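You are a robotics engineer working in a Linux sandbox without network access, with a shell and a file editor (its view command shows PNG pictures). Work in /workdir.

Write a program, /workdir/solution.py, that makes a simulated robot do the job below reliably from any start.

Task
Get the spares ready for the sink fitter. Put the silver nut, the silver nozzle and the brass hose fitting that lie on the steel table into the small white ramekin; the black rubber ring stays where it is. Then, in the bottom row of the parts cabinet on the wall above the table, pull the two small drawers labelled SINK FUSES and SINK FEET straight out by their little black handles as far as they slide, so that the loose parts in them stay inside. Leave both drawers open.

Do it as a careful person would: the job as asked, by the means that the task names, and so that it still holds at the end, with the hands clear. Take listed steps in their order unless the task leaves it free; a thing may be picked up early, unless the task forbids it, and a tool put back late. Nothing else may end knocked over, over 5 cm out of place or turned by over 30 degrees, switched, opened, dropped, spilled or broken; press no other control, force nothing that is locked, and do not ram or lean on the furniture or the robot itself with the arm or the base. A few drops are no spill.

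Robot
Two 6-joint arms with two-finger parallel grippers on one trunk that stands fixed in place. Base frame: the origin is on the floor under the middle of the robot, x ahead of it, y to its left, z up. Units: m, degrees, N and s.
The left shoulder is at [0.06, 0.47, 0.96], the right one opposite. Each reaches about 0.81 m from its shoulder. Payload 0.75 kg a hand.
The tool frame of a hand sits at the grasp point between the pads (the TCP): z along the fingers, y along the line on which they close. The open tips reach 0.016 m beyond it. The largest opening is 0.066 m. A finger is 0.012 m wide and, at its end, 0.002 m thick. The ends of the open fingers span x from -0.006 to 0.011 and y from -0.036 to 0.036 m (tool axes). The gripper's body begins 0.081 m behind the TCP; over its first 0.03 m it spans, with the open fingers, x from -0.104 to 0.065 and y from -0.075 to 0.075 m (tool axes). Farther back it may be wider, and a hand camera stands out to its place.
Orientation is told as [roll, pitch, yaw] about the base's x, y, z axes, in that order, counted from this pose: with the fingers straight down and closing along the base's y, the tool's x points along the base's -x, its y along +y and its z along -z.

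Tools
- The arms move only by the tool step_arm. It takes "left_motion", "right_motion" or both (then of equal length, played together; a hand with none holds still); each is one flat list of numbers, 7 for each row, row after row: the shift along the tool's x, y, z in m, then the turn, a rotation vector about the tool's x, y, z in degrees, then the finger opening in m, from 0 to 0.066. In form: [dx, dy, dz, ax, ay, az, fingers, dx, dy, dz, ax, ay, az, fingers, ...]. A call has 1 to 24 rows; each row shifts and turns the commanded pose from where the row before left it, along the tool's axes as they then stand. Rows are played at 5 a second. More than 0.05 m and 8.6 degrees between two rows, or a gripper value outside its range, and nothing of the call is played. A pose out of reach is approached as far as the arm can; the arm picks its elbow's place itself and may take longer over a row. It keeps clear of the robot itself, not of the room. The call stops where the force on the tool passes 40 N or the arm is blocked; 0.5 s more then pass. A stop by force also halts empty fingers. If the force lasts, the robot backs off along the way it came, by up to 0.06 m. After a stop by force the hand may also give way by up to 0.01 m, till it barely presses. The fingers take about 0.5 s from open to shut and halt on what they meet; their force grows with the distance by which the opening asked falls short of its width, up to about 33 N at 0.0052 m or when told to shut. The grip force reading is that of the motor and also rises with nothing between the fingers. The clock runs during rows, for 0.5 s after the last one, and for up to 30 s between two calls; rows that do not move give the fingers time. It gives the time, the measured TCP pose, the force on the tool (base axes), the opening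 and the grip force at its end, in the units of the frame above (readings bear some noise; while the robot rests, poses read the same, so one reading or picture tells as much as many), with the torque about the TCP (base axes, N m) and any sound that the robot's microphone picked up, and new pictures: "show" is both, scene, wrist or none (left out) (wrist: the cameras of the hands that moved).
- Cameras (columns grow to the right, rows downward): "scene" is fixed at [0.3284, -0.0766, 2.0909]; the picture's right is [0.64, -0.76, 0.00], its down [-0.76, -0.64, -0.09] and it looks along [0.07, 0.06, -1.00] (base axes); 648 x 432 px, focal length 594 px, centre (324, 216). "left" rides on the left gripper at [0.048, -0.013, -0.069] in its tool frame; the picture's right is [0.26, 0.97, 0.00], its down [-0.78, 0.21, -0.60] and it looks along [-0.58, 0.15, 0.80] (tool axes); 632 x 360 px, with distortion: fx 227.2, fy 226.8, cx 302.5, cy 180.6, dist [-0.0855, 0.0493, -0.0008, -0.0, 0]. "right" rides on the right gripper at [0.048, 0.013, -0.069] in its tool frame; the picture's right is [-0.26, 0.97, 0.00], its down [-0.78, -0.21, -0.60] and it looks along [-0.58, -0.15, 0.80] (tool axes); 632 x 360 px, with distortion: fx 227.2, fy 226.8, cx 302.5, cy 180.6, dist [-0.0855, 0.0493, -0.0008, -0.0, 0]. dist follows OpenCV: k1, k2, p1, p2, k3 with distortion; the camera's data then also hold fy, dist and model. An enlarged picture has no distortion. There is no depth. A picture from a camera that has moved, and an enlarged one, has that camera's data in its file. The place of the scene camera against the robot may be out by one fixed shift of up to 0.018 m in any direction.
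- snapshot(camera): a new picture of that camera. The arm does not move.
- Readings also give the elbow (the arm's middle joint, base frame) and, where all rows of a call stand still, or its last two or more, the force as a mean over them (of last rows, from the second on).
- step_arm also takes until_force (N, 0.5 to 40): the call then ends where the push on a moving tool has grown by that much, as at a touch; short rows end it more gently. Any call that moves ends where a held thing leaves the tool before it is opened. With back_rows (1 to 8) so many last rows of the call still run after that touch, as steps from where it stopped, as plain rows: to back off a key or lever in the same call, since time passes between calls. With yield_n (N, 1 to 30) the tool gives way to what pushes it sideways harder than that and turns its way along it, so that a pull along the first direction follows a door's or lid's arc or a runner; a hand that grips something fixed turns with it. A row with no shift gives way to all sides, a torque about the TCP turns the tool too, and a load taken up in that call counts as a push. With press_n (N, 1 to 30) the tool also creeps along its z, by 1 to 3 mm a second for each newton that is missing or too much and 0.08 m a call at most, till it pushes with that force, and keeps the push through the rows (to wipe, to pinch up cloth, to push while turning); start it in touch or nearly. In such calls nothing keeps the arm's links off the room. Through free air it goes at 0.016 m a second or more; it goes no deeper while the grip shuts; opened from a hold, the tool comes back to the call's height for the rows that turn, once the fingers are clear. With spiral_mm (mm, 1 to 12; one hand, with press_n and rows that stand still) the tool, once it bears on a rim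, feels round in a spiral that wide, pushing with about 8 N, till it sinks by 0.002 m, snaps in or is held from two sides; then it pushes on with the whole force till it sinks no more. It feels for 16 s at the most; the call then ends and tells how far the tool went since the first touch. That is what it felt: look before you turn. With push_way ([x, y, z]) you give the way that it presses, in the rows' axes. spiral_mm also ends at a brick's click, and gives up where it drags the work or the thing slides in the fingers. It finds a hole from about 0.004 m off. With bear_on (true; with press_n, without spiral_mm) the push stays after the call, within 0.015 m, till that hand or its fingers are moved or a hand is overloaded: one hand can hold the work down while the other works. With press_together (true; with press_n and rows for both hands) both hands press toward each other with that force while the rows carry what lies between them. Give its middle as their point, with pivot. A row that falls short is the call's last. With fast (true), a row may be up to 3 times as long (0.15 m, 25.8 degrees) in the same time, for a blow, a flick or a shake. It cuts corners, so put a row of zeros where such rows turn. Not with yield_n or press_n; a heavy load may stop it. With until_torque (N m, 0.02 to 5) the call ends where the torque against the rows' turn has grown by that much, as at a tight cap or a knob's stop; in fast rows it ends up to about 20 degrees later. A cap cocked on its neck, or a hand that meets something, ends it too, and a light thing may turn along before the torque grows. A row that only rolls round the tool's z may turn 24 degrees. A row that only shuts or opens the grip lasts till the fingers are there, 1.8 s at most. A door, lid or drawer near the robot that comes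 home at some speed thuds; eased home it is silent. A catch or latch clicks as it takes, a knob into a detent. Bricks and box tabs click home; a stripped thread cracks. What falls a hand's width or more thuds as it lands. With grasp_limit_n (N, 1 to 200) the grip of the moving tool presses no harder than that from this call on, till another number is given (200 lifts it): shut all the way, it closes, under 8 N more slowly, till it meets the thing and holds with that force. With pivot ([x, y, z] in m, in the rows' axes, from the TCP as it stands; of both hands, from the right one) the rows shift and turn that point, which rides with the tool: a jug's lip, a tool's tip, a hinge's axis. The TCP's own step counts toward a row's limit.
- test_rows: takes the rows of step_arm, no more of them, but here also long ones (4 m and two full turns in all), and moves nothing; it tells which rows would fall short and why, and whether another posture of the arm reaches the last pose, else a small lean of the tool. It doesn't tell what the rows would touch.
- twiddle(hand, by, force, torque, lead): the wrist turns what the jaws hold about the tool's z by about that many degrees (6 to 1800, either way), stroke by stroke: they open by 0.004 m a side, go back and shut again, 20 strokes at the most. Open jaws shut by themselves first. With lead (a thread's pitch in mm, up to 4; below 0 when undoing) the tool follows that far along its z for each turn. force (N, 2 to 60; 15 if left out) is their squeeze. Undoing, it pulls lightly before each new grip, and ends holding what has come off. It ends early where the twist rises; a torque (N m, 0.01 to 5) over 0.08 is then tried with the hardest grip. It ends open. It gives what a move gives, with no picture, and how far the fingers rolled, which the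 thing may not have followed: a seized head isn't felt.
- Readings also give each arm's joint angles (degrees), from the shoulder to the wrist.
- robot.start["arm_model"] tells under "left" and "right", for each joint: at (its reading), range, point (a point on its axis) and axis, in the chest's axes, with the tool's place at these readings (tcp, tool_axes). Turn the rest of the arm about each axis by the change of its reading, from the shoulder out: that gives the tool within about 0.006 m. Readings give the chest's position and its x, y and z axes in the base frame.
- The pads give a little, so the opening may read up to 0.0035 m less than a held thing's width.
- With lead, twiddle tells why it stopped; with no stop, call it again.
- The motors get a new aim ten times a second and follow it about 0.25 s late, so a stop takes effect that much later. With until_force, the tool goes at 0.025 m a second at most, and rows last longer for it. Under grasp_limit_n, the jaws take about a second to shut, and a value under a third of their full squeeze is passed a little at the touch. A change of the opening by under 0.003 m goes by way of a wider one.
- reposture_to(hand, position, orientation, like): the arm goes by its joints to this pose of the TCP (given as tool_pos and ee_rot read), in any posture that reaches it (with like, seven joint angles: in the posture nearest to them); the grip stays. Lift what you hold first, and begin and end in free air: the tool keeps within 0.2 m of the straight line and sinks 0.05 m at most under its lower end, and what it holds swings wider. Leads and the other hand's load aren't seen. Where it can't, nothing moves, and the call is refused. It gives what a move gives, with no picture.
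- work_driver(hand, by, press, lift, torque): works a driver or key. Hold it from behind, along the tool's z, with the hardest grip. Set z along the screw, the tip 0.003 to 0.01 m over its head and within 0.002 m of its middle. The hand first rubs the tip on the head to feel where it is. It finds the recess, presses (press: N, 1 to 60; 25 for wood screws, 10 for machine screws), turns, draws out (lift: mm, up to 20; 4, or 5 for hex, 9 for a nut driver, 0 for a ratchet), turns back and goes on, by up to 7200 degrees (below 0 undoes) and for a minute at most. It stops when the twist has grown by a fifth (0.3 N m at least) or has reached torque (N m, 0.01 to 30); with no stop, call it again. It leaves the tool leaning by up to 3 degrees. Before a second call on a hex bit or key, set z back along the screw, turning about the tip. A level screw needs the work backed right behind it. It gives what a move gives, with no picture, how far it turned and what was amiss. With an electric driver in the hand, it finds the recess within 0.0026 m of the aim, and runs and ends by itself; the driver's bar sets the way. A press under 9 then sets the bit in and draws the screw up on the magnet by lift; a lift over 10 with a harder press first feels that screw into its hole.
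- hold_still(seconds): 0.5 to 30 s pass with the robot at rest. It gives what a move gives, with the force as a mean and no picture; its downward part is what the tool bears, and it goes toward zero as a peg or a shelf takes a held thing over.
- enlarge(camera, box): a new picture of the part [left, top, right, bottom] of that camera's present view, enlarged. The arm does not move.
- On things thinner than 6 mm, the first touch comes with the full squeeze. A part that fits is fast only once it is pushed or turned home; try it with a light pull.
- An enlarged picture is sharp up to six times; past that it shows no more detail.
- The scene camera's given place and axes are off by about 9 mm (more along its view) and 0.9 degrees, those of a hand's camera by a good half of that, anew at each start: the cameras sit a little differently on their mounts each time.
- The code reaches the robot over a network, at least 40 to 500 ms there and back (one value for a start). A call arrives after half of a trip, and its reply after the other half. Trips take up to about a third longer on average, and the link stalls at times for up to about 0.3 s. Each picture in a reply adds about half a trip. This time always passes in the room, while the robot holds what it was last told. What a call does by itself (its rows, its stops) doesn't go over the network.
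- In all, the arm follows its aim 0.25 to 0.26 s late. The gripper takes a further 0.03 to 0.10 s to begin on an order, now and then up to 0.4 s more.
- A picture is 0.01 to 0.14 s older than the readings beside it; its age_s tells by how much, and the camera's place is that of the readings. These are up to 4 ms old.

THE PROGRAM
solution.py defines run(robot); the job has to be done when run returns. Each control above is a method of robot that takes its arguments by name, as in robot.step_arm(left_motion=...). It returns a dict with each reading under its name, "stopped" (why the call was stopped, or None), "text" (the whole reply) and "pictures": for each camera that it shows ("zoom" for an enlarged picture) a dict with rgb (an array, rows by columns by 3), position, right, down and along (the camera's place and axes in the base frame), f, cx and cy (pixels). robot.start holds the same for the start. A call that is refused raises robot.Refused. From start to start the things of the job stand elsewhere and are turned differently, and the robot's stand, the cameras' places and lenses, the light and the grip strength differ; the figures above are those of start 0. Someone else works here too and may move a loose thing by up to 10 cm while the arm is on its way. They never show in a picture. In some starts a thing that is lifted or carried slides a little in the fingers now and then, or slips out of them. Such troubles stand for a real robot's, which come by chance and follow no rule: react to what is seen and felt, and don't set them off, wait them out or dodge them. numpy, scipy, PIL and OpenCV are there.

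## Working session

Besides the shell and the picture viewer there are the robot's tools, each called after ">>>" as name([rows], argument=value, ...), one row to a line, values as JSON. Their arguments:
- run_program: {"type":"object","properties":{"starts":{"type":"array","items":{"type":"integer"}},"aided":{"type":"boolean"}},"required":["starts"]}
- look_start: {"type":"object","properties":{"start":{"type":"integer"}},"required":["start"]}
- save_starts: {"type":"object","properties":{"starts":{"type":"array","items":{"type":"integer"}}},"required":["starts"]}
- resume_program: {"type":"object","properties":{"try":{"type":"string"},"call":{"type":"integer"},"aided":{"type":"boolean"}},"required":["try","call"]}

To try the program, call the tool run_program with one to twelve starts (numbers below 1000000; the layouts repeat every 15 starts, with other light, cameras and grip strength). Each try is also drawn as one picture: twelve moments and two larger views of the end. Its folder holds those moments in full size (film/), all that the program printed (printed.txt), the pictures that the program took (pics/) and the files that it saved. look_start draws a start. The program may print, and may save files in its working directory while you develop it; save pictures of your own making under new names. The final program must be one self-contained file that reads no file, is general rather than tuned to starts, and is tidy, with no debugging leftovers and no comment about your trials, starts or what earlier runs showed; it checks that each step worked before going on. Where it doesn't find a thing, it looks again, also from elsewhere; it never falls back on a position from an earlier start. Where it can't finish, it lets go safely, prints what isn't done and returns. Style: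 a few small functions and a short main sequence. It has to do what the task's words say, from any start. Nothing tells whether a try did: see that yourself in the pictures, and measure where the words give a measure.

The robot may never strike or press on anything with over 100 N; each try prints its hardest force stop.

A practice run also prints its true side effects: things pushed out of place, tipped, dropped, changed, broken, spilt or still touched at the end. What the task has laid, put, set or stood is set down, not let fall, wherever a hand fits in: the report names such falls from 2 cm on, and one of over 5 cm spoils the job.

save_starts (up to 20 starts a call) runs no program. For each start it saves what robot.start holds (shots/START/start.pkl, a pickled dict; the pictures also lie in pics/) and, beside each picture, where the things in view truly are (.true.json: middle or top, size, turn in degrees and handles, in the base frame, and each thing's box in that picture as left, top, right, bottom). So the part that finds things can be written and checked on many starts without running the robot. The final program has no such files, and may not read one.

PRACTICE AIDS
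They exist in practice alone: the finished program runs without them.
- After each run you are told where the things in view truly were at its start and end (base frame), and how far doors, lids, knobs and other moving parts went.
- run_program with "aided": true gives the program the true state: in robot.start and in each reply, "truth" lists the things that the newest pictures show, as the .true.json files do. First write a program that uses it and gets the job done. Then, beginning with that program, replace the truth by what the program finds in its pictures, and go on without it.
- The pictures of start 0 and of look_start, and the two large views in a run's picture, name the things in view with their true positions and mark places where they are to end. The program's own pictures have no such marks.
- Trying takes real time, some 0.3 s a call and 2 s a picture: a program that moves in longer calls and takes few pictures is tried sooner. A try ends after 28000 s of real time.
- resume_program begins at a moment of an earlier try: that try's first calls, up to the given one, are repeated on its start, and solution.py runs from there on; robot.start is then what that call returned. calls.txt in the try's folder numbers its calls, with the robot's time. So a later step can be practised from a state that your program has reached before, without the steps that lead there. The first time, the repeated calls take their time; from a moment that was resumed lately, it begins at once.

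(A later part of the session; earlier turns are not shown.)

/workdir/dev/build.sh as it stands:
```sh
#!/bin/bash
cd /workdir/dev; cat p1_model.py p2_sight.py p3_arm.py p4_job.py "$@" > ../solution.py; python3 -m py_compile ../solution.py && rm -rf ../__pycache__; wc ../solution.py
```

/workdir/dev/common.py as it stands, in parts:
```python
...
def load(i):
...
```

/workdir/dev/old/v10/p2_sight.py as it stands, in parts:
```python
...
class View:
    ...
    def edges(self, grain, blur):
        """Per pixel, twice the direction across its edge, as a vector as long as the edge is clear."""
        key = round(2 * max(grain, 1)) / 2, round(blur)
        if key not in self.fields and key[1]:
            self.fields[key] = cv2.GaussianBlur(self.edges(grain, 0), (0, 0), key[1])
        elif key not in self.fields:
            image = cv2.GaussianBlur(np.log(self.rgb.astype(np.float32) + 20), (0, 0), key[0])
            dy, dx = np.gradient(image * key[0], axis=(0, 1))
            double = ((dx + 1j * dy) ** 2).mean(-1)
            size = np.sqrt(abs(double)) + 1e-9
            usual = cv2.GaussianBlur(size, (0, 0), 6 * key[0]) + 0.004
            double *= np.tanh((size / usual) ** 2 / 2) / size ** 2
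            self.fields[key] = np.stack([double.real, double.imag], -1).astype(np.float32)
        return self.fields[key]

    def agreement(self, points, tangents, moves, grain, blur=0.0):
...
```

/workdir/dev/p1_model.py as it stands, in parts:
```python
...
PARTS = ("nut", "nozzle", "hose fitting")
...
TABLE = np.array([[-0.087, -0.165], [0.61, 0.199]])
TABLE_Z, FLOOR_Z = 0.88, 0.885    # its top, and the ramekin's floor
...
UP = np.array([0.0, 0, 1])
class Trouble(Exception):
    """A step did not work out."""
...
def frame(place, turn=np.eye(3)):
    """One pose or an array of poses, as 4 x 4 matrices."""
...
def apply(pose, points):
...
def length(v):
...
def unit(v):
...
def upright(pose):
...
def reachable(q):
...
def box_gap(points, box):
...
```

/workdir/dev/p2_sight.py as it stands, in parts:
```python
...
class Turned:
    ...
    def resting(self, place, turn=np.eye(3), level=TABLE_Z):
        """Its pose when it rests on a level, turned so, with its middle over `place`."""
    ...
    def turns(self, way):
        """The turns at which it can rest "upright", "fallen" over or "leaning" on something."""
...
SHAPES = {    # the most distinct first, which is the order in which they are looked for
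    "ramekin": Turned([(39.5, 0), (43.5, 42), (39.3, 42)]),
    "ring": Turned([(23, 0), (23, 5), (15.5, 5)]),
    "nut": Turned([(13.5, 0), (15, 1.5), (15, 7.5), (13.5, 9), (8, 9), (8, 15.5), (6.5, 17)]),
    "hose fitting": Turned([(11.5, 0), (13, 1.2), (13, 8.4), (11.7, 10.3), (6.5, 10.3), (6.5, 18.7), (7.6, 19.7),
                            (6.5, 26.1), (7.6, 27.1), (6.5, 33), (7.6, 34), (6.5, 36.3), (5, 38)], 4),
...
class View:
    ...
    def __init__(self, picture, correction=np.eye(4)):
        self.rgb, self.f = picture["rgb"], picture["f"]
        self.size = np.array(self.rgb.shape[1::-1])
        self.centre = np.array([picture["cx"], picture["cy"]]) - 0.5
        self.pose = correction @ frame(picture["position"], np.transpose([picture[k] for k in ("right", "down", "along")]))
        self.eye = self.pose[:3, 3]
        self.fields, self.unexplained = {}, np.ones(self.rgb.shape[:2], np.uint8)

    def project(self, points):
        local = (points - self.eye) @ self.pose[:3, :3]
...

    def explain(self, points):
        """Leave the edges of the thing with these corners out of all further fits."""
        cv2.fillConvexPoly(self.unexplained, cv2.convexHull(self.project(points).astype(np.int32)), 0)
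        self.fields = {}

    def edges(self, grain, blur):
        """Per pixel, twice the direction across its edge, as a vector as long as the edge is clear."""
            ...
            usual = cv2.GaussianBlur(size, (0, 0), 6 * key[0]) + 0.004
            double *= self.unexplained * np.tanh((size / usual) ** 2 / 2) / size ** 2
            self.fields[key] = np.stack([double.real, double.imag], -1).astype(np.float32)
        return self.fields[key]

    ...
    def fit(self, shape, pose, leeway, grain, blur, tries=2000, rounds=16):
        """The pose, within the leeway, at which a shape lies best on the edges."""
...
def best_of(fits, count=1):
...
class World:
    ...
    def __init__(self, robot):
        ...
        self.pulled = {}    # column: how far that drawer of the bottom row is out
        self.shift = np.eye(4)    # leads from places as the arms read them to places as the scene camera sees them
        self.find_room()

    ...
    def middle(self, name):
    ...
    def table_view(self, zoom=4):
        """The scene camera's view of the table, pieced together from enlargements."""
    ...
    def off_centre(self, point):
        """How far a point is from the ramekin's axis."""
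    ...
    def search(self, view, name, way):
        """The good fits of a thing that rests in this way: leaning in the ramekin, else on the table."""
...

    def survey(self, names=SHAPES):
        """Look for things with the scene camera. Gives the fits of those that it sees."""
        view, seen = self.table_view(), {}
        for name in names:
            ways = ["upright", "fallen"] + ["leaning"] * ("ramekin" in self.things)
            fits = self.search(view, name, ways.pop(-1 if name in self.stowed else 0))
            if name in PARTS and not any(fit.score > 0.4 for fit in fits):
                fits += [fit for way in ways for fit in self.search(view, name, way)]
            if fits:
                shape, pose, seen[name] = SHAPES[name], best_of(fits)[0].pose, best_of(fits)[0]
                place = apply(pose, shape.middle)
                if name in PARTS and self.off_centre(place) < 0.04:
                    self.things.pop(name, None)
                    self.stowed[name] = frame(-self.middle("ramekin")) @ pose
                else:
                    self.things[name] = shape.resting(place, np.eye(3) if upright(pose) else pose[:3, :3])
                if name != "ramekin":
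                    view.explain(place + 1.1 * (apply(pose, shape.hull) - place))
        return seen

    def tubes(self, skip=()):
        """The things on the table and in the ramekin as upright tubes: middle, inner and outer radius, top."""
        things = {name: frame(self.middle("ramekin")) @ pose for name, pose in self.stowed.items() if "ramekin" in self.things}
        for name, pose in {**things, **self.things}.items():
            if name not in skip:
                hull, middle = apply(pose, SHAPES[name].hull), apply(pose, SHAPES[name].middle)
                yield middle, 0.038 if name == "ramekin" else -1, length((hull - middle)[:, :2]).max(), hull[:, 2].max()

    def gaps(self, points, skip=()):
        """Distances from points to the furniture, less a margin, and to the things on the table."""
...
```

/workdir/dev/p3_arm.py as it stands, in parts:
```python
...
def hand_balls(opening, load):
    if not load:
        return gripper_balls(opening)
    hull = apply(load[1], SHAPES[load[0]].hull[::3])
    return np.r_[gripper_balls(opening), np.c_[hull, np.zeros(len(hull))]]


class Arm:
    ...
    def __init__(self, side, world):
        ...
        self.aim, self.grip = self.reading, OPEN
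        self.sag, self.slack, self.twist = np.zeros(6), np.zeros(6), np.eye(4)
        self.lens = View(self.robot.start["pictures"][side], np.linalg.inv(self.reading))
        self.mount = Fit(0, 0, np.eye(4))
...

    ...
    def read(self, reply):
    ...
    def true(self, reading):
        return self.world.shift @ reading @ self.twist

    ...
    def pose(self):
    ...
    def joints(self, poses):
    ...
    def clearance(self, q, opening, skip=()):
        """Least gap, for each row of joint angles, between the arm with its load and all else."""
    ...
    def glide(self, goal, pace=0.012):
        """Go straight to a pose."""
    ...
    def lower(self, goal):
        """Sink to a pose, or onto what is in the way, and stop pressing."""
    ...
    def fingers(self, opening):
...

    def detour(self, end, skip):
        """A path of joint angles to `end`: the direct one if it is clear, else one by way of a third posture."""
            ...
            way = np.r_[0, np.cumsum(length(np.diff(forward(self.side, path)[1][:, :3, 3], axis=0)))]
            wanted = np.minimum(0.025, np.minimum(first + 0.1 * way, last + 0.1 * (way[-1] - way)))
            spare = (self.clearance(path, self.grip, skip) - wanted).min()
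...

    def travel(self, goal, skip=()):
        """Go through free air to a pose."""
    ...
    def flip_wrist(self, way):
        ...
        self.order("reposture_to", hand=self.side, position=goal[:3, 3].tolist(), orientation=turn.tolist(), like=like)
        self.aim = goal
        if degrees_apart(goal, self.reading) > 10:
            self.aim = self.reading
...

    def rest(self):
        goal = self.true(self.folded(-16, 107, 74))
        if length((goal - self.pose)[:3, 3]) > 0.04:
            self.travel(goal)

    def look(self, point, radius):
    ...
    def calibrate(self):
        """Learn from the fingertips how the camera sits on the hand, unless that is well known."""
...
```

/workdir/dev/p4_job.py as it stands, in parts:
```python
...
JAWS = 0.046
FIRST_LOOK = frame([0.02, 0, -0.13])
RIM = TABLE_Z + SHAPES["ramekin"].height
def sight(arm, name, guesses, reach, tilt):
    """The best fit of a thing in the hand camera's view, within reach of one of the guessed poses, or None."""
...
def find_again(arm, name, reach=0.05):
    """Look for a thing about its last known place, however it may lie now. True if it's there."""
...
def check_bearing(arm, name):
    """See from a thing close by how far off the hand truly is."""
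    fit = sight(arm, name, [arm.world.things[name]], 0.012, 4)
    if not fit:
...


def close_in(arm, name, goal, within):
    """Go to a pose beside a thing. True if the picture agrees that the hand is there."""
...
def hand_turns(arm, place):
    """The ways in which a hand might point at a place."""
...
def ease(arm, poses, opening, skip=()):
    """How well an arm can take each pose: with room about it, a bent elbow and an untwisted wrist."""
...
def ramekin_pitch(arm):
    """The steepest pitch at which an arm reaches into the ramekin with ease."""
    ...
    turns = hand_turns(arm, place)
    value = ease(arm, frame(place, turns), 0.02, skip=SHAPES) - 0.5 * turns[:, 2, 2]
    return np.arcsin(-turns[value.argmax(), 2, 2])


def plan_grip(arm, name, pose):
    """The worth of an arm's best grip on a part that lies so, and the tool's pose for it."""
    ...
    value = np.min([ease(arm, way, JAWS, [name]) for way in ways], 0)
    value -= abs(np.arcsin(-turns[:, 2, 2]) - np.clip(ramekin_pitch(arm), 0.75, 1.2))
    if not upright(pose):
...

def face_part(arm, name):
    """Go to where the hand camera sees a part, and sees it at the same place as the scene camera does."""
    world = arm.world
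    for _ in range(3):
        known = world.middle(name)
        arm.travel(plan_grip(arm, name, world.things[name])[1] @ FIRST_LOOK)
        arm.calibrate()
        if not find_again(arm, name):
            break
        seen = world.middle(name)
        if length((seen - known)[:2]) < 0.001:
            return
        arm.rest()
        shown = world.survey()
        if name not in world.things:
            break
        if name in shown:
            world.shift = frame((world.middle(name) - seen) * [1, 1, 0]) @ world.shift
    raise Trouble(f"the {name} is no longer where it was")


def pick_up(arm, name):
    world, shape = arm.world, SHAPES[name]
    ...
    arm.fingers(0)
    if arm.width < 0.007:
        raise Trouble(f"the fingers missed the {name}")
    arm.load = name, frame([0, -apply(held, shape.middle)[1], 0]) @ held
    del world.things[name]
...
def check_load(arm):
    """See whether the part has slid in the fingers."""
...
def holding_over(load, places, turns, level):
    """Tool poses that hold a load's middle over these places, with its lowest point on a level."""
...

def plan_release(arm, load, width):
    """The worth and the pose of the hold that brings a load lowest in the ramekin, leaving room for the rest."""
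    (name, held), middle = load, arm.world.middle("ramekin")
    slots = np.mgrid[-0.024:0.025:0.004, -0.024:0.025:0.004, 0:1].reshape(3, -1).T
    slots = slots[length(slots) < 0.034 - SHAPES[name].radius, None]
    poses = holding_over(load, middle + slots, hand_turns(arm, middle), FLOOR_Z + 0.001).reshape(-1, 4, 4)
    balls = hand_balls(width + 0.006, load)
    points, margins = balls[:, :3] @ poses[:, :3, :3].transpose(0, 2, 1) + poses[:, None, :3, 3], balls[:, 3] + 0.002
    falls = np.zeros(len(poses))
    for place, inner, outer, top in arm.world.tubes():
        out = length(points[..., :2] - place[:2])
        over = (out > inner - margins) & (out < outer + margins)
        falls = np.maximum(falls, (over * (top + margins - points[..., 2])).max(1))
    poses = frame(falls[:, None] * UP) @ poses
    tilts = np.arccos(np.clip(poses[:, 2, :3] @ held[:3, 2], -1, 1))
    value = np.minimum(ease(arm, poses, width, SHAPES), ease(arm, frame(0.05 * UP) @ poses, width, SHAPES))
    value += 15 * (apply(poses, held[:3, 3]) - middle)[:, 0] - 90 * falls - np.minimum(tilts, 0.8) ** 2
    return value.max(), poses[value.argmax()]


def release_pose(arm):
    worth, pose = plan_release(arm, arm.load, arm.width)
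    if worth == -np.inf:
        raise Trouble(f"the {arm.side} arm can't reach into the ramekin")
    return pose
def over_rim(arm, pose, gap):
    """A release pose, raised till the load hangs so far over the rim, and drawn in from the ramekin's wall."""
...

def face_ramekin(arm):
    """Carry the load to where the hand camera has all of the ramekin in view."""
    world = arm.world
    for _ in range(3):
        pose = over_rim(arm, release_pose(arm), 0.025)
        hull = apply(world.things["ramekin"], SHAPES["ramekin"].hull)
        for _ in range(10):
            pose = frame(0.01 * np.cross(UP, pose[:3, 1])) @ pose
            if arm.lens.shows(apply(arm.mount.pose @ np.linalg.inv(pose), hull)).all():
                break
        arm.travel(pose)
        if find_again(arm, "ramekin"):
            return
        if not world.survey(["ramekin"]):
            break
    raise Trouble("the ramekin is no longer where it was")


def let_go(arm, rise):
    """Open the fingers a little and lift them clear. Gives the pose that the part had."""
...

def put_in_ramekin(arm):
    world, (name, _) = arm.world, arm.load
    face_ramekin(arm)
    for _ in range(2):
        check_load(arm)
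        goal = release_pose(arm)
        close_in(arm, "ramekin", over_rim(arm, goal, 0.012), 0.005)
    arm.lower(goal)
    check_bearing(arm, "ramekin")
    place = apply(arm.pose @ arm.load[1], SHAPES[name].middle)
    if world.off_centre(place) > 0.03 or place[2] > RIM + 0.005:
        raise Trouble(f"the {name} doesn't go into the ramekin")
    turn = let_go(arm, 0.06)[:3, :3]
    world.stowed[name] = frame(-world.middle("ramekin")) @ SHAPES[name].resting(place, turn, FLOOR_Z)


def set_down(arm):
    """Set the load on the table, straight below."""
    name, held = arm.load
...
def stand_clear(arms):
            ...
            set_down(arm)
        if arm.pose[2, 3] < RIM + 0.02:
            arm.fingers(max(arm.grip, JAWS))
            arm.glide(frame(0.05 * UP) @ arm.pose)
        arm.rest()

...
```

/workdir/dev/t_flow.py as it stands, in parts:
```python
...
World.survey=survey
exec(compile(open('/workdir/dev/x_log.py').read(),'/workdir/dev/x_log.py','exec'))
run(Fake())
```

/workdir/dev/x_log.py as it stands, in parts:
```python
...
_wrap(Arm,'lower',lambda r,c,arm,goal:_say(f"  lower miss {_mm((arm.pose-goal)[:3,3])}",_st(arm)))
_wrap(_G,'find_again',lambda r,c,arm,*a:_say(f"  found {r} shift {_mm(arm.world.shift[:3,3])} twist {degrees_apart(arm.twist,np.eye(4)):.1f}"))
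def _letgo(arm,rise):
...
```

View /tmp/m.png

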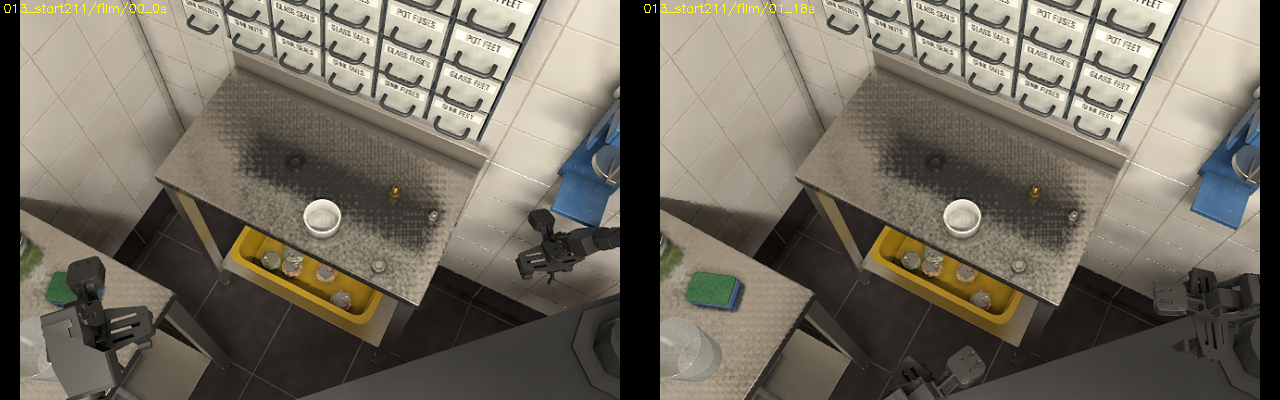

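```bash
cd /workdir/dev
python3 - <<'E'
def sub(f,pairs):
    s=open(f).read()
    for a,b in pairs:
        assert s.count(a)==1,(f,a,s.count(a))
        s=s.replace(a,b)
    open(f,'w').write(s)
def between(f,a,b,new):
    s=open(f).read(); i=s.index(a); j=s.index(b,i+1); open(f,'w').write(s[:i]+new+s[j:])

sub('p2_sight.py',[
('''        self.fields, self.unexplained = {}, np.ones(self.rgb.shape[:2], np.uint8)
''','''        self.fields, self.unexplained = {}, np.ones(self.rgb.shape[:2], np.uint8)
        self.backdrop = None    # an earlier view from the same place, whose edges don't count
'''),
('''    def explain(self, points):
        """Leave the edges of the thing with these corners out of all further fits."""
        cv2.fillConvexPoly(self.unexplained, cv2.convexHull(self.project(points).astype(np.int32)), 0)
        self.fields = {}
''','''    def explain(self, outside, inside=None):
        """Leave the edges within a thing's corners, but for those in its hollow, out of all further fits."""
        for value, points in enumerate([outside] if inside is None else [outside, inside]):
            cv2.fillConvexPoly(self.unexplained, cv2.convexHull(self.project(points).astype(np.int32)), value)
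        self.fields = {}
'''),
('''            double *= self.unexplained * np.tanh((size / usual) ** 2 / 2) / size ** 2
            self.fields[key] = np.stack([double.real, double.imag], -1).astype(np.float32)
''','''            double *= np.tanh((size / usual) ** 2 / 2) / size ** 2
            field = np.stack([double.real, double.imag], -1).astype(np.float32)
            self.fields[key] = self.unexplained[..., None] * (field - (self.backdrop.edges(grain, 0) if self.backdrop else 0))
'''),
('''        self.shift = np.eye(4)    # leads from places as the arms read them to places as the scene camera sees them
''','''        self.backdrop = None    # the scene camera's view of the table without the things
'''),
])
between('p2_sight.py','    def survey(','    def tubes(','''    def survey(self, names=SHAPES):
        """Look for things with the scene camera. Gives the fits of those that it sees."""
        view, seen = self.table_view(), {}
        view.backdrop = self.backdrop
        for name in names:
            ways = ["upright", "fallen"] + ["leaning"] * ("ramekin" in self.things)
            fits = self.search(view, name, ways.pop(-1 if name in self.stowed else 0))
            if name in PARTS and not any(fit.score > 0.4 for fit in fits):
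                fits += [fit for way in ways for fit in self.search(view, name, way)]
            if fits:
                shape, pose, seen[name] = SHAPES[name], best_of(fits)[0].pose, best_of(fits)[0]
                place = apply(pose, shape.middle)
                if name in PARTS and self.off_centre(place) < 0.04:
                    self.stow(name, pose)
                else:
                    self.things[name] = shape.resting(place, np.eye(3) if upright(pose) else pose[:3, :3])
                hollow = apply(pose, shape.loops[-1] * [0.93, 0.93, 1]) if name == "ramekin" else None
                view.explain(place + 1.1 * (apply(pose, shape.hull) - place), hollow)
        if not self.backdrop and all(name in seen for name in ("ramekin", *PARTS)):
            self.backdrop = view
        return seen

    def stow(self, name, pose):
        """Take note that a part, seen at this pose, is in the ramekin."""
        shape = SHAPES[name]
        self.things.pop(name, None)
        self.stowed[name] = frame(-self.middle("ramekin")) @ shape.resting(apply(pose, shape.middle), pose[:3, :3], FLOOR_Z)

''')
s=open('p3_arm.py').read().replace('self.world.shift','self.shift'); open('p3_arm.py','w').write(s)
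sub('p3_arm.py',[
('''        self.sag, self.slack, self.twist = np.zeros(6), np.zeros(6), np.eye(4)
''','''        self.sag, self.slack = np.zeros(6), np.zeros(6)
        self.shift, self.twist = np.eye(4), np.eye(4)
'''),
('''    hull = apply(load[1], SHAPES[load[0]].hull[::3])
''','''    hull = apply(load[1], np.r_[SHAPES[load[0]].hull[::3], [0 * UP]])
'''),
('np.minimum(first + 0.1 * way, last','np.minimum(first + 0.5 * way, last'),
('''        self.aim = goal
        if degrees''','''        self.aim, self.twist = goal, np.eye(4)
        if degrees'''),
])
s=open('x_log.py').read().replace('arm.world.shift','arm.shift'); open('x_log.py','w').write(s)
E
grep -n "world.shift" *.py | grep -v old; python3 /tmp/t.py | head -8; cat t_ram.py t_cab.py t_plan.py
```

```text
p4_job.py:122:            world.shift = frame((world.middle(name) - seen) * [1, 1, 0]) @ world.shift
[ 14.  25. 133.   0.  22.  14.] [ 0.293 -0.41   0.759] [('F4', -14, 5), ('F5', 5, 2), ('F2', 40, -5)]
[ 17.  24. 132.  -2.  27.  12.] [ 0.286 -0.404  0.765] [('F4', -10, 6), ('F5', 12, 3), ('plate', 43, -6)]
[ 20.  23. 131.  -5.  32.   9.] [ 0.279 -0.4    0.772] [('F4', -4, 6), ('F5', 17, 3), ('plate', 42, -6)]
[ 23.  22. 130.  -7.  37.   7.] [ 0.272 -0.397  0.78 ] [('F4', 3, 6), ('F5', 23, 3), ('plate', 43, -6)]
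[ 25.  21. 129.  -9.  41.   5.] [ 0.267 -0.395  0.789] [('F4', 12, 6), ('F5', 30, 3), ('plate', 41, -26)]
[ 28.  20. 128. -12.  46.   2.] [ 0.262 -0.395  0.799] [('F4', 22, 6), ('plate', 33, -26), ('F5', 38, 3)]
[ 31.  19. 127. -14.  51.  -0.] [ 0.258 -0.395  0.81 ] [('plate', 30, -42), ('F4', 31, 7), ('F5', 45, 3)]
[ 34.  19. 126. -16.  56.  -3.] [ 0.256 -0.396  0.822] [('plate', 28, -66), ('F4', 40, 7), ('F5', 53, 3)]
import sys; sys.path.insert(0,'/workdir/dev')
from vis import *
ims=[]
for e in entries(sys.argv[1],'survey'):
    v=view_of(e); w=World.__new__(World); w.room=e['room']; w.eye=v.eye; w.things={'ramekin':e['things']['ramekin']}; w.stowed={}
    line=e['id']; t=time.time(); im=crop(v,SHAPES['ramekin'],e['things']['ramekin'],260,0.055,e['id'],False)
    for n in ('nut','hose fitting','nozzle'):
        T=e['truth']; inside=length(np.array(T[NAMES[n]]['centre'][:2])-T['ramekin']['centre'][:2])<0.035
        F=best_of(w.search(v,n,'leaning'),30); want=np.array(T[NAMES[n]]['centre'][:2])-T['ramekin']['centre'][:2]
        d=[length((apply(f.pose,SHAPES[n].middle)-w.middle('ramekin'))[:2]-want) for f in F]
        good=[f for f,x in zip(F,d) if x<0.008]; bad=[f for f,x in zip(F,d) if x>=0.008]
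        if F: S=SHAPES[n]; v.explain(apply(F[0].pose,S.middle+1.1*(S.hull-S.middle)))
        line+=f" | {n[:4]} {'IN ' if inside else 'out'} true "+(f"{good[0].score:.2f}/{good[0].merit:.1f} t{np.degrees(np.arccos(good[0].pose[2,2])):3.0f}" if good else '------------')+" false "+(f"{bad[0].score:.2f}/{bad[0].merit:.1f} r{1000*length((apply(bad[0].pose,SHAPES[n].middle)-w.middle('ramekin'))[:2]):2.0f}" if bad else '------------')
    print(line,f"{time.time()-t:.0f}s",flush=True)
import sys; sys.path.insert(0,'/workdir/dev')
from vis import *
def mk(d,cells=((0,0),(1,0),(0,1),(1,1),(2,0)),step=0.003):
    half,cr,tr,fn,fw,zl,zh=d/1000
    def shape(eye):
        a=np.linspace(0,np.pi/2,6)
        right=np.r_[[[half,fn,0]],np.c_[half-cr+cr*np.cos(a),-cr+cr*np.sin(a),0*a]]
        mid=np.r_[right,right[::-1]*[-1,1,1]]
        lines=[]
        for i,j in cells:
            o=np.array([i*COLUMN,0,j*ROW]); P=mid+o
            side=unit(np.cross(unit(np.gradient(unit(np.diff(P,axis=0,prepend=P[:1]*2-P[1:2]))*0+P,axis=0)),eye-P))*tr
            lines+=[P+side,P-side,o+[[-fw,fn,zl],[fw,fn,zl],[fw,fn,zh],[-fw,fn,zh],[-fw,fn,zl]]]
        return strokes(lines,step)
    return shape
d=np.array([28,10,4,-26,48,-25,45.]); 
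data=[]
for r in ('007_start21','007_start30','007_start34'):
  for e in log(r):
    if re.match(r'front',e['tag']):
        o=origin(e['truth']); data.append([View(e['pic']),frame(o+[0,0,HANDLE_Z],RC),None,r[4:]+e['tag']])
S=np.diag([.04]*3+[.16]*3); G=0.0006
from scipy.optimize import minimize
d=np.array([28,12,4,-27,47.4,-25,51.])
for it in range(3):
    for e in data:
        s,p=fit(e[0],mk(d),e[1],S,G,0.004,100000,20); s,e[2]=fit(e[0],mk(d),p,S/4,G,.0015,4000,25)
    def score(d): return -np.mean([fit(v,mk(d),p,S/15,G,G/2,300,10)[0] for v,w,p,_ in data])
    r=minimize(score,d,method='Nelder-Mead',options=dict(maxfev=130,initial_simplex=d+np.r_[np.zeros((1,7)),np.diag([1,2,.4,-1.5,1,1.5,1.5])]/(1+it/2)))
    d=r.x; print(it,r.fun,d.round(1),flush=True)
ims=[]
for v,w,p,tag in data:
    s,p=fit(v,mk(d),p,S/8,G,G,2000); 0 and print(tag,round(s,2),((p[:3,3]-w[:3,3])@RC*1000).round(1),Rotation.from_matrix(RC.T@p[:3,:3]).as_rotvec(degrees=True).round(1))
    ims.append(draw(v,mk(d),p,k=1.7)[:,280:800])
sheet([ims[k] for k in (0,1,3,5,7,9)],3)
import sys,time
for f in ('p1_model','p2_sight','p3_arm','p4_job'): exec(open(f'/workdir/dev/{f}.py').read())
from common import load,origin,RC
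NAMES={'nut':'wash arm nut','nozzle':'rinse nozzle','hose fitting':'hose tail','ramekin':'ramekin'}
class R: pass
def mk(i):
    s,T=load(i); r=R(); r.start=s
    w=World.__new__(World); w.robot=r; w.things={}; w.stowed={}; w.pulled={}; w.shift=np.eye(4); w.room=frame(origin(T),RC); w.eye=s['pictures']['scene']['position']
    for k,n in NAMES.items():
        if n in T: w.things[k]=SHAPES[k].resting(np.array(T[n]['centre']))
    return w,[Arm(x,w) for x in ('right','left')]
def desc(arm,P):
    q=np.degrees(arm.joints(P)); h=np.degrees(np.arctan2(P[1,2],P[0,2]))
    return f"pitch {np.degrees(np.arcsin(-P[2,2])):.0f} dh {h-q[0]:.0f} bend {q[2]:.0f} q4 {q[3]:.0f} q5 {q[4]:.0f}"
if __name__=='__main__':
  for i in map(int,sys.argv[1:]):
    w,arms=mk(i)
    if 'ramekin' not in w.things: print(i,'no ramekin'); continue
    print('== layout',i,{a.side:(round(float(length((w.middle('ramekin')-SHOULDER[a.side])[:2])),3),round(np.degrees(ramekin_pitch(a)))) for a in arms})
    for name in PARTS:
        if name not in w.things: print('  no',name); continue
        t=time.time(); W={'nut':.0148,'nozzle':.0136,'hose fitting':.013}[name]; pose0=w.things[name]
        plans={a:plan_grip(a,name,pose0) for a in arms}; del w.things[name]
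        rel={a:plan_release(a,(name,np.linalg.inv(plans[a][1])@pose0),W) for a in arms}
        worth={a:plans[a][0]+max(rel[a][0],-1) for a in arms}
        arm=max(arms,key=worth.get); g=plans[arm][1]
        line=f"  {name[:6]:6s} {[ (round(float(plans[a][0]),1),round(float(rel[a][0]),1)) for a in arms]} {arm.side:5s} {desc(arm,g)}"
        arm.load=name,np.linalg.inv(g)@pose0
        P=rel[arm][1]; pose=P@arm.load[1]; low=apply(pose,SHAPES[name].hull)[:,2].min()-FLOOR_Z
        if rel[arm][0]>-1:
            line+=f" | {desc(arm,P)} fall {low*1000:.0f} slot {np.round((apply(pose,SHAPES[name].middle)-w.middle('ramekin'))[:2]*1000)}"
            w.stowed[name]=frame(-w.middle('ramekin'))@SHAPES[name].resting(apply(pose,SHAPES[name].middle),pose[:3,:3],FLOOR_Z)
        else: line+=' RELAY'
        arm.load=None
        print(line,f"{time.time()-t:.1f}s",flush=True)
```

```bash
cd /workdir/dev; cat > ed.py <<'E'
def sub(f,pairs):
    s=open(f).read()
    for a,b in pairs:
        assert s.count(a)==1,(f,a,s.count(a))
        s=s.replace(a,b)
    open(f,'w').write(s)
def between(f,a,b,new):
    s=open(f).read(); i=s.index(a); j=s.index(b,i+1); open(f,'w').write(s[:i]+new+s[j:])
E
python3 - <<'E'
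from ed import *
sub('p3_arm.py',[('first + 0.5 * way','first + 0.1 * way'),
('''    def detour(self''','''    def back_off(self):
        """If the arm is close to something, shift the hand the way that gains the most room."""
        if self.clearance(self.joints(self.pose[None]), self.grip)[0] < 0.005:
            steps = 0.01 * unit(np.mgrid[-1:2, -1:2, -1:2].reshape(3, -1).T)
            paths = [self.joints(frame(count * steps) @ self.pose) for count in range(1, 6)]
            room = sum(np.where(reachable(q), self.clearance(q, self.grip), -1) for q in paths)
            self.glide(frame(5 * steps[room.argmax()]) @ self.pose)

    def detour(self'''),
('''        if length((goal - self.pose)[:3, 3]) > 0.04:
            self.travel(goal)''','''        if length((goal - self.pose)[:3, 3]) > 0.04:
            self.back_off()
            self.travel(goal)'''),
])
sub('p4_job.py',[
('''        if arm.pose[2, 3] < RIM + 0.02:
            arm.fingers(max(arm.grip, JAWS))
            arm.glide(frame(0.05 * UP) @ arm.pose)
''',''),
('np.clip(ramekin_pitch(arm), 0.75, 1.2)','np.clip(ramekin_pitch(arm), 0.6, 1.2)'),
('''    value = ease(arm, frame(place, turns), 0.02, skip=SHAPES) - 0.5 * turns[:, 2, 2]''',
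 '''    value = ease(arm, frame(place + 0.01 * turns[:, :, 2] * [1, 1, 0], turns), 0.02, skip=SHAPES) - 0.5 * turns[:, 2, 2]'''),
('sight(arm, name, [arm.world.things[name]], 0.012, 4)','sight(arm, name, [arm.world.things[name]], 0.015, 4)'),
('''    if arm.width < 0.007:
        raise Trouble(f"the fingers missed the {name}")''','''    if arm.width < 0.007:
        arm.fingers(JAWS)
        raise Trouble(f"the fingers missed the {name}")'''),
])
between('p4_job.py','def face_part','def pick_up','''def face_part(arm, name):
    """Go to where the hand camera sees a part, and sees it at the same place as the scene camera does."""
    world = arm.world
    for _ in range(3):
        known, before = world.middle(name), (arm.shift, arm.twist)
        arm.travel(plan_grip(arm, name, world.things[name])[1] @ FIRST_LOOK)
        arm.calibrate()
        if not find_again(arm, name):
            break
        error = (known - world.middle(name)) * [1, 1, 0]
        if length(error) < 0.001:
            return
        arm.rest()
        world.survey()
        if name not in world.things:
            break
        unmoved = length((world.middle(name) - known)[:2]) < 0.008
        arm.shift, arm.twist = (frame(error) @ arm.shift, arm.twist) if unmoved else before
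    raise Trouble(f"the {name} is no longer where it was")


''')
between('p4_job.py','def plan_release','def release_pose','''def plan_release(arm, load, width):
    """The worth and the pose of the hold that brings a load lowest in the ramekin, leaving room for the next."""
    (name, held), middle = load, arm.world.middle("ramekin")
    slots = np.mgrid[-0.024:0.025:0.004, -0.024:0.025:0.004, 0:1].reshape(3, -1).T
    slots = slots[length(slots) < 0.034 - SHAPES[name].radius, None]
    poses = holding_over(load, middle + slots, hand_turns(arm, middle), FLOOR_Z + 0.001).reshape(-1, 4, 4)
    balls = hand_balls(width + 0.006, load)
    points, margins = balls[:, :3] @ poses[:, :3, :3].transpose(0, 2, 1) + poses[:, None, :3, 3], balls[:, 3] + 0.002
    raised = []
    for place, inner, outer, top in arm.world.tubes():
        out = length(points[..., :2] - place[:2])
        over = (out > inner - margins) & (out < outer + margins)
        raised.append((over * (top + margins - points[..., 2])).max(1) * [[1], [1 if inner > 0 else 2]])
    falls, costs = np.max(raised, 0)    # to end up on another part is worse than to fall as far
    poses = frame(falls[:, None] * UP) @ poses
    tilts = np.arccos(np.clip(poses[:, 2, :3] @ held[:3, 2], -1, 1))
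    value = np.minimum(ease(arm, poses, width, SHAPES), ease(arm, frame(0.05 * UP) @ poses, width, SHAPES))
    value = (value - 90 * costs - np.minimum(tilts, 0.8) ** 2).reshape(len(slots), -1)
    later = np.where(length(slots - slots[:, 0]) > 0.03, value.max(1), -np.inf).max(1)
    best = (value + np.maximum(later, value.max() - 1.5)[:, None] * (len(arm.world.stowed) < len(PARTS) - 1)).argmax()
    return value.max(), poses[best]


''')
between('p4_job.py','def face_ramekin','def let_go','''def face_ramekin(arm):
    """Carry the load to where the hand camera sees the ramekin beside it, staying well over the table."""
    world = arm.world
    for _ in range(3):
        place = world.middle("ramekin")
        poses = np.concatenate([frame(place, hand_turns(arm, place)) @ frame([0, side, -0.11]) for side in (-0.06, 0.06)])
        value = ease(arm, poses, arm.width) - 2 * abs(np.arcsin(-poses[:, 2, 2]) - 1)
        value -= 20 * np.maximum(box_gap(apply(np.linalg.inv(world.room), poses[:, :3, 3])[:, :2], TABLE), -0.08)
        arm.travel(poses[value.argmax()])
        if find_again(arm, "ramekin"):
            return
        if not world.survey(["ramekin"]):
            break
    raise Trouble("the ramekin is no longer where it was")


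''')
between('p4_job.py','def put_in_ramekin','def set_down','''def put_in_ramekin(arm):
    """Lower the load into the ramekin and let go; if it is held up on the way, try again."""
    world, (name, _) = arm.world, arm.load
    face_ramekin(arm)
    for fall in (0.018, 0.018, 0.028):
        for _ in range(2):
            check_load(arm)
            goal = release_pose(arm)
            arm.travel(over_rim(arm, goal, 0.012))
            close_in(arm, "ramekin", over_rim(arm, goal, 0.012), 0.005)
        arm.lower(goal)
        if apply(arm.pose @ arm.load[1], SHAPES[name].hull)[:, 2].min() < FLOOR_Z + fall:
            return world.stow(name, let_go(arm, 0.06))
        arm.glide(over_rim(arm, arm.pose, 0.012))
    raise Trouble(f"the {name} doesn't go into the ramekin")


''')
E
sed -i 's/w.shift=np.eye(4); //' t_plan.py; sed -i "s/w.stowed\[name\]=frame.*/w.stow(name,pose)/" t_plan.py
export OMP_NUM_THREADS=1 OPENBLAS_NUM_THREADS=1; (python3 t_plan.py 0 1 2 3 4 5 6 7 > /tmp/a.txt 2>&1 &  python3 t_plan.py 8 9 10 11 12 13 14 > /tmp/b.txt 2>&1; wait); cat /tmp/a.txt /tmp/b.txt
```

```text
== layout 0 {'right': (0.768, 25), 'left': (0.678, 55)}
  nut    [(2.3, 0.7), (2.5, 2.3)] left  pitch 55 dh 0 bend 46 q4 -0 q5 43 | pitch 55 dh 0 bend 43 q4 0 q5 47 fall 13 slot [-12.   8.] 2.6s
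  nozzle [(-inf, 0.6), (2.5, 2.5)] left  pitch 55 dh -0 bend 78 q4 -0 q5 30 | pitch 45 dh -23 bend 43 q4 -26 q5 40 fall 7 slot [  0. -20.] 3.3s
  hose f [(2.4, 1.4), (1.9, 2.5)] left  pitch 35 dh -0 bend 34 q4 0 q5 25 | pitch 35 dh -1 bend 57 q4 -3 q5 15 fall 1 slot [20. -4.] 2.9s
== layout 1 {'right': (0.707, 45), 'left': (0.617, 70)}
  nut    [(2.5, 1.8), (2.5, 2.5)] left  pitch 70 dh -0 bend 52 q4 -0 q5 58 | pitch 70 dh 11 bend 46 q4 4 q5 63 fall 5 slot [-12.   8.] 4.6s
  nozzle [(2.5, 1.9), (1.0, 2.5)] right pitch 50 dh 0 bend 103 q4 0 q5 14 | pitch 45 dh 1 bend 42 q4 2 q5 35 fall 16 slot [  4. -16.] 6.3s
  hose f [(2.4, 2.5), (1.0, 2.2)] right pitch 45 dh 0 bend 80 q4 0 q5 18 | pitch 35 dh 0 bend 44 q4 1 q5 22 fall 1 slot [16. 12.] 5.9s
== layout 2 {'right': (0.705, 45), 'left': (0.835, 25)}
  nut    [(2.5, 1.8), (2.5, -inf)] right pitch 50 dh -0 bend 104 q4 -0 q5 13 | pitch 45 dh 0 bend 47 q4 0 q5 33 fall 17 slot [-12.  -8.] 1.9s
  nozzle [(2.5, 2.0), (2.4, -inf)] right pitch 45 dh -0 bend 82 q4 -0 q5 15 | pitch 40 dh 11 bend 41 q4 17 q5 31 fall 14 slot [ 0. 20.] 2.6s
<string>:183: RuntimeWarning: invalid value encountered in multiply
  hose f [(2.5, 2.4), (-inf, -inf)] right pitch 50 dh -0 bend 91 q4 -0 q5 20 | pitch 40 dh -11 bend 42 q4 -17 q5 31 fall 1 slot [16. -8.] 2.3s
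== layout 3 {'right': (0.809, 25), 'left': (0.601, 75)}
  nut    [(2.5, -inf), (2.5, 2.5)] left  pitch 70 dh -0 bend 64 q4 -0 q5 53 | pitch 75 dh 11 bend 43 q4 3 q5 69 fall 1 slot [-12.   4.] 4.0s
  nozzle [(2.3, -inf), (2.5, 2.5)] left  pitch 70 dh 0 bend 40 q4 0 q5 64 | pitch 60 dh 1 bend 56 q4 1 q5 46 fall 1 slot [  8. -16.] 5.7s
  hose f [(2.4, -inf), (2.3, 2.5)] left  pitch 55 dh -0 bend 47 q4 -0 q5 44 | pitch 55 dh -2 bend 65 q4 -2 q5 38 fall 2 slot [16. 12.] 5.1s
== layout 4 {'right': (0.727, 35), 'left': (0.651, 60)}
  nut    [(2.3, 1.5), (2.5, 2.5)] left  pitch 60 dh 0 bend 42 q4 -0 q5 51 | pitch 60 dh 0 bend 47 q4 0 q5 50 fall 11 slot [-12.   8.] 3.4s
  nozzle [(2.4, 1.5), (2.2, 2.5)] left  pitch 50 dh 0 bend 36 q4 -0 q5 42 | pitch 50 dh -35 bend 43 q4 -29 q5 49 fall 2 slot [  0. -20.] 4.7s
  hose f [(2.2, 2.5), (-inf, 2.5)] right pitch 35 dh 13 bend 40 q4 26 q5 25 | pitch 30 dh 0 bend 40 q4 1 q5 17 fall 1 slot [16. 12.] 4.1s
== layout 5 {'right': (0.757, 30), 'left': (0.728, 35)}
  nut    [(2.2, 0.8), (2.4, 1.4)] left  pitch 45 dh 0 bend 68 q4 0 q5 21 | pitch 40 dh 0 bend 43 q4 0 q5 29 fall 19 slot [-12.   8.] 1.7s
  nozzle [(2.5, 0.8), (2.4, 1.5)] left  pitch 40 dh -0 bend 38 q4 -0 q5 29 | pitch 30 dh 2 bend 46 q4 7 q5 15 fall 20 slot [ -8. -20.] 2.2s
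  hose f [(2.4, 1.8), (2.5, 2.5)] left  pitch 40 dh -0 bend 64 q4 -0 q5 18 | pitch 30 dh -0 bend 41 q4 -1 q5 16 fall 1 slot [16. -8.] 2.1s
== layout 6 {'right': (0.753, 30), 'left': (0.734, 30)}
  nut    [(2.3, 0.9), (2.5, 1.2)] left  pitch 40 dh 0 bend 53 q4 -0 q5 21 | pitch 35 dh 0 bend 47 q4 0 q5 20 fall 20 slot [-12.   8.] 1.5s
  nozzle [(2.2, 0.8), (2.5, 1.4)] left  pitch 40 dh 0 bend 67 q4 -0 q5 15 | pitch 30 dh 1 bend 38 q4 4 q5 18 fall 16 slot [  4. -20.] 2.1s
  hose f [(2.4, 2.0), (2.5, 2.3)] left  pitch 40 dh 0 bend 59 q4 0 q5 20 | pitch 30 dh -1 bend 38 q4 -4 q5 18 fall 3 slot [20.  0.] 2.0s
== layout 7 {'right': (0.861, 25), 'left': (0.693, 50)}
  nut    [(2.5, -inf), (2.5, 2.0)] left  pitch 50 dh 0 bend 71 q4 0 q5 26 | pitch 50 dh 0 bend 43 q4 0 q5 40 fall 14 slot [-12.   4.] 2.1s
  nozzle [(2.4, -inf), (2.5, 2.4)] left  pitch 50 dh 0 bend 60 q4 -0 q5 31 | pitch 45 dh 0 bend 39 q4 0 q5 35 fall 2 slot [12. -8.] 2.7s
  hose f [(2.4, -inf), (-inf, 0.1)] right pitch 40 dh -0 bend 38 q4 -0 q5 30 RELAY 2.3s
== layout 8 {'right': (0.666, 55), 'left': (0.735, 30)}
  nut    [(2.5, 2.4), (-inf, 1.1)] right pitch 50 dh -0 bend 81 q4 -0 q5 22 | pitch 55 dh -0 bend 49 q4 -0 q5 44 fall 12 slot [-12.  -8.] 3.2s
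  nozzle [(2.5, 2.5), (2.4, 1.2)] right pitch 55 dh 0 bend 39 q4 0 q5 47 | pitch 50 dh 23 bend 39 q4 21 q5 46 fall 1 slot [ 4. 20.] 4.2s
  hose f [(2.5, 2.5), (2.5, 2.4)] right pitch 55 dh 0 bend 80 q4 -0 q5 31 | pitch 50 dh 1 bend 43 q4 1 q5 41 fall 1 slot [20.  0.] 3.9s
== layout 9 {'right': (0.796, 25), 'left': (0.706, 45)}
  nut    [(2.4, -0.3), (2.5, 1.7)] left  pitch 45 dh -0 bend 48 q4 -0 q5 30 | pitch 50 dh -0 bend 38 q4 -0 q5 43 fall 16 slot [-12.  12.] 2.0s
  nozzle [(2.5, 0.2), (2.4, 2.1)] left  pitch 40 dh -0 bend 37 q4 -0 q5 29 | pitch 40 dh -0 bend 40 q4 -0 q5 29 fall 6 slot [12. -8.] 2.5s
  hose f [(2.5, -1.0), (-inf, 1.0)] right pitch 40 dh 0 bend 60 q4 0 q5 20 RELAY 2.3s
== layout 10 {'right': (0.763, 30), 'left': (0.61, 75)}
  nut    [(2.4, 0.7), (2.5, 2.5)] left  pitch 70 dh 0 bend 53 q4 0 q5 58 | pitch 75 dh -11 bend 41 q4 -3 q5 70 fall 3 slot [-12.  12.] 4.1s
  nozzle [(2.3, 0.8), (2.3, 2.5)] left  pitch 55 dh 0 bend 39 q4 0 q5 47 | pitch 60 dh -10 bend 55 q4 -7 q5 47 fall 1 slot [ -0. -16.] 5.6s
  hose f [(2.4, 1.6), (2.3, 2.5)] left  pitch 55 dh 0 bend 40 q4 0 q5 48 | pitch 55 dh -1 bend 61 q4 -1 q5 39 fall 1 slot [16.  4.] 5.1s
== layout 11 {'right': (0.735, 30), 'left': (0.791, 25)}
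  nut    [(2.3, 1.3), (2.2, -0.1)] right pitch 50 dh -0 bend 103 q4 -0 q5 13 | pitch 35 dh -0 bend 46 q4 -0 q5 21 fall 18 slot [-12.  -8.] 1.4s
  nozzle [(2.5, 1.4), (2.4, -0.2)] right pitch 40 dh -0 bend 67 q4 -0 q5 15 | pitch 30 dh -2 bend 39 q4 -5 q5 18 fall 18 slot [ 0. 20.] 1.8s
  hose f [(2.5, 2.4), (2.5, -2.0)] right pitch 40 dh 0 bend 60 q4 -0 q5 20 | pitch 30 dh 1 bend 39 q4 3 q5 17 fall 2 slot [16.  0.] 1.8s
== layout 12 {'right': (0.669, 55), 'left': (0.6, 75)}
  nut    [(2.5, 2.5), (-inf, 2.4)] right pitch 60 dh 0 bend 99 q4 0 q5 28 | pitch 55 dh -25 bend 43 q4 -18 q5 51 fall 11 slot [-12.  -8.] 5.5s
  nozzle [(2.5, 2.5), (2.2, 2.5)] right pitch 55 dh -0 bend 87 q4 -0 q5 26 | pitch 50 dh 11 bend 40 q4 11 q5 42 fall 1 slot [ 4. 20.] 7.7s
  hose f [(2.3, 2.4), (-inf, 2.1)] right pitch 40 dh 0 bend 63 q4 0 q5 18 | pitch 45 dh -11 bend 50 q4 -14 q5 33 fall 1 slot [20. -4.] 6.7s
== layout 13 {'right': (0.742, 30), 'left': (0.8, 25)}
  nut    [(2.2, 1.1), (2.5, -inf)] right pitch 55 dh -0 bend 107 q4 -0 q5 19 | pitch 35 dh -0 bend 43 q4 -0 q5 22 fall 17 slot [-12.  -8.] 1.4s
  nozzle [(2.5, 1.1), (2.5, -1.1)] right pitch 40 dh 0 bend 67 q4 0 q5 15 | pitch 30 dh -2 bend 39 q4 -6 q5 18 fall 21 slot [-8. 20.] 1.6s
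<string>:183: RuntimeWarning: invalid value encountered in multiply
  hose f [(2.5, 2.2), (-inf, -inf)] right pitch 40 dh -0 bend 77 q4 -0 q5 12 | pitch 30 dh 0 bend 34 q4 0 q5 19 fall 1 slot [12.  8.] 1.5s
== layout 14 {'right': (0.699, 45), 'left': (0.679, 50)}
  nut    [(2.5, 2.0), (2.2, 2.3)] left  pitch 40 dh -13 bend 41 q4 -20 q5 29 | pitch 55 dh 12 bend 41 q4 9 q5 48 fall 10 slot [-12.   8.] 3.2s
  nozzle [(2.5, 2.1), (2.0, 2.5)] right pitch 50 dh 0 bend 88 q4 -0 q5 19 | pitch 50 dh 1 bend 43 q4 1 q5 41 fall 18 slot [ -8. -20.] 4.3s
  hose f [(2.5, 2.5), (2.5, 2.5)] left  pitch 50 dh -0 bend 63 q4 -0 q5 31 | pitch 45 dh -0 bend 43 q4 -0 q5 35 fall 1 slot [ 16. -12.] 3.9s
```

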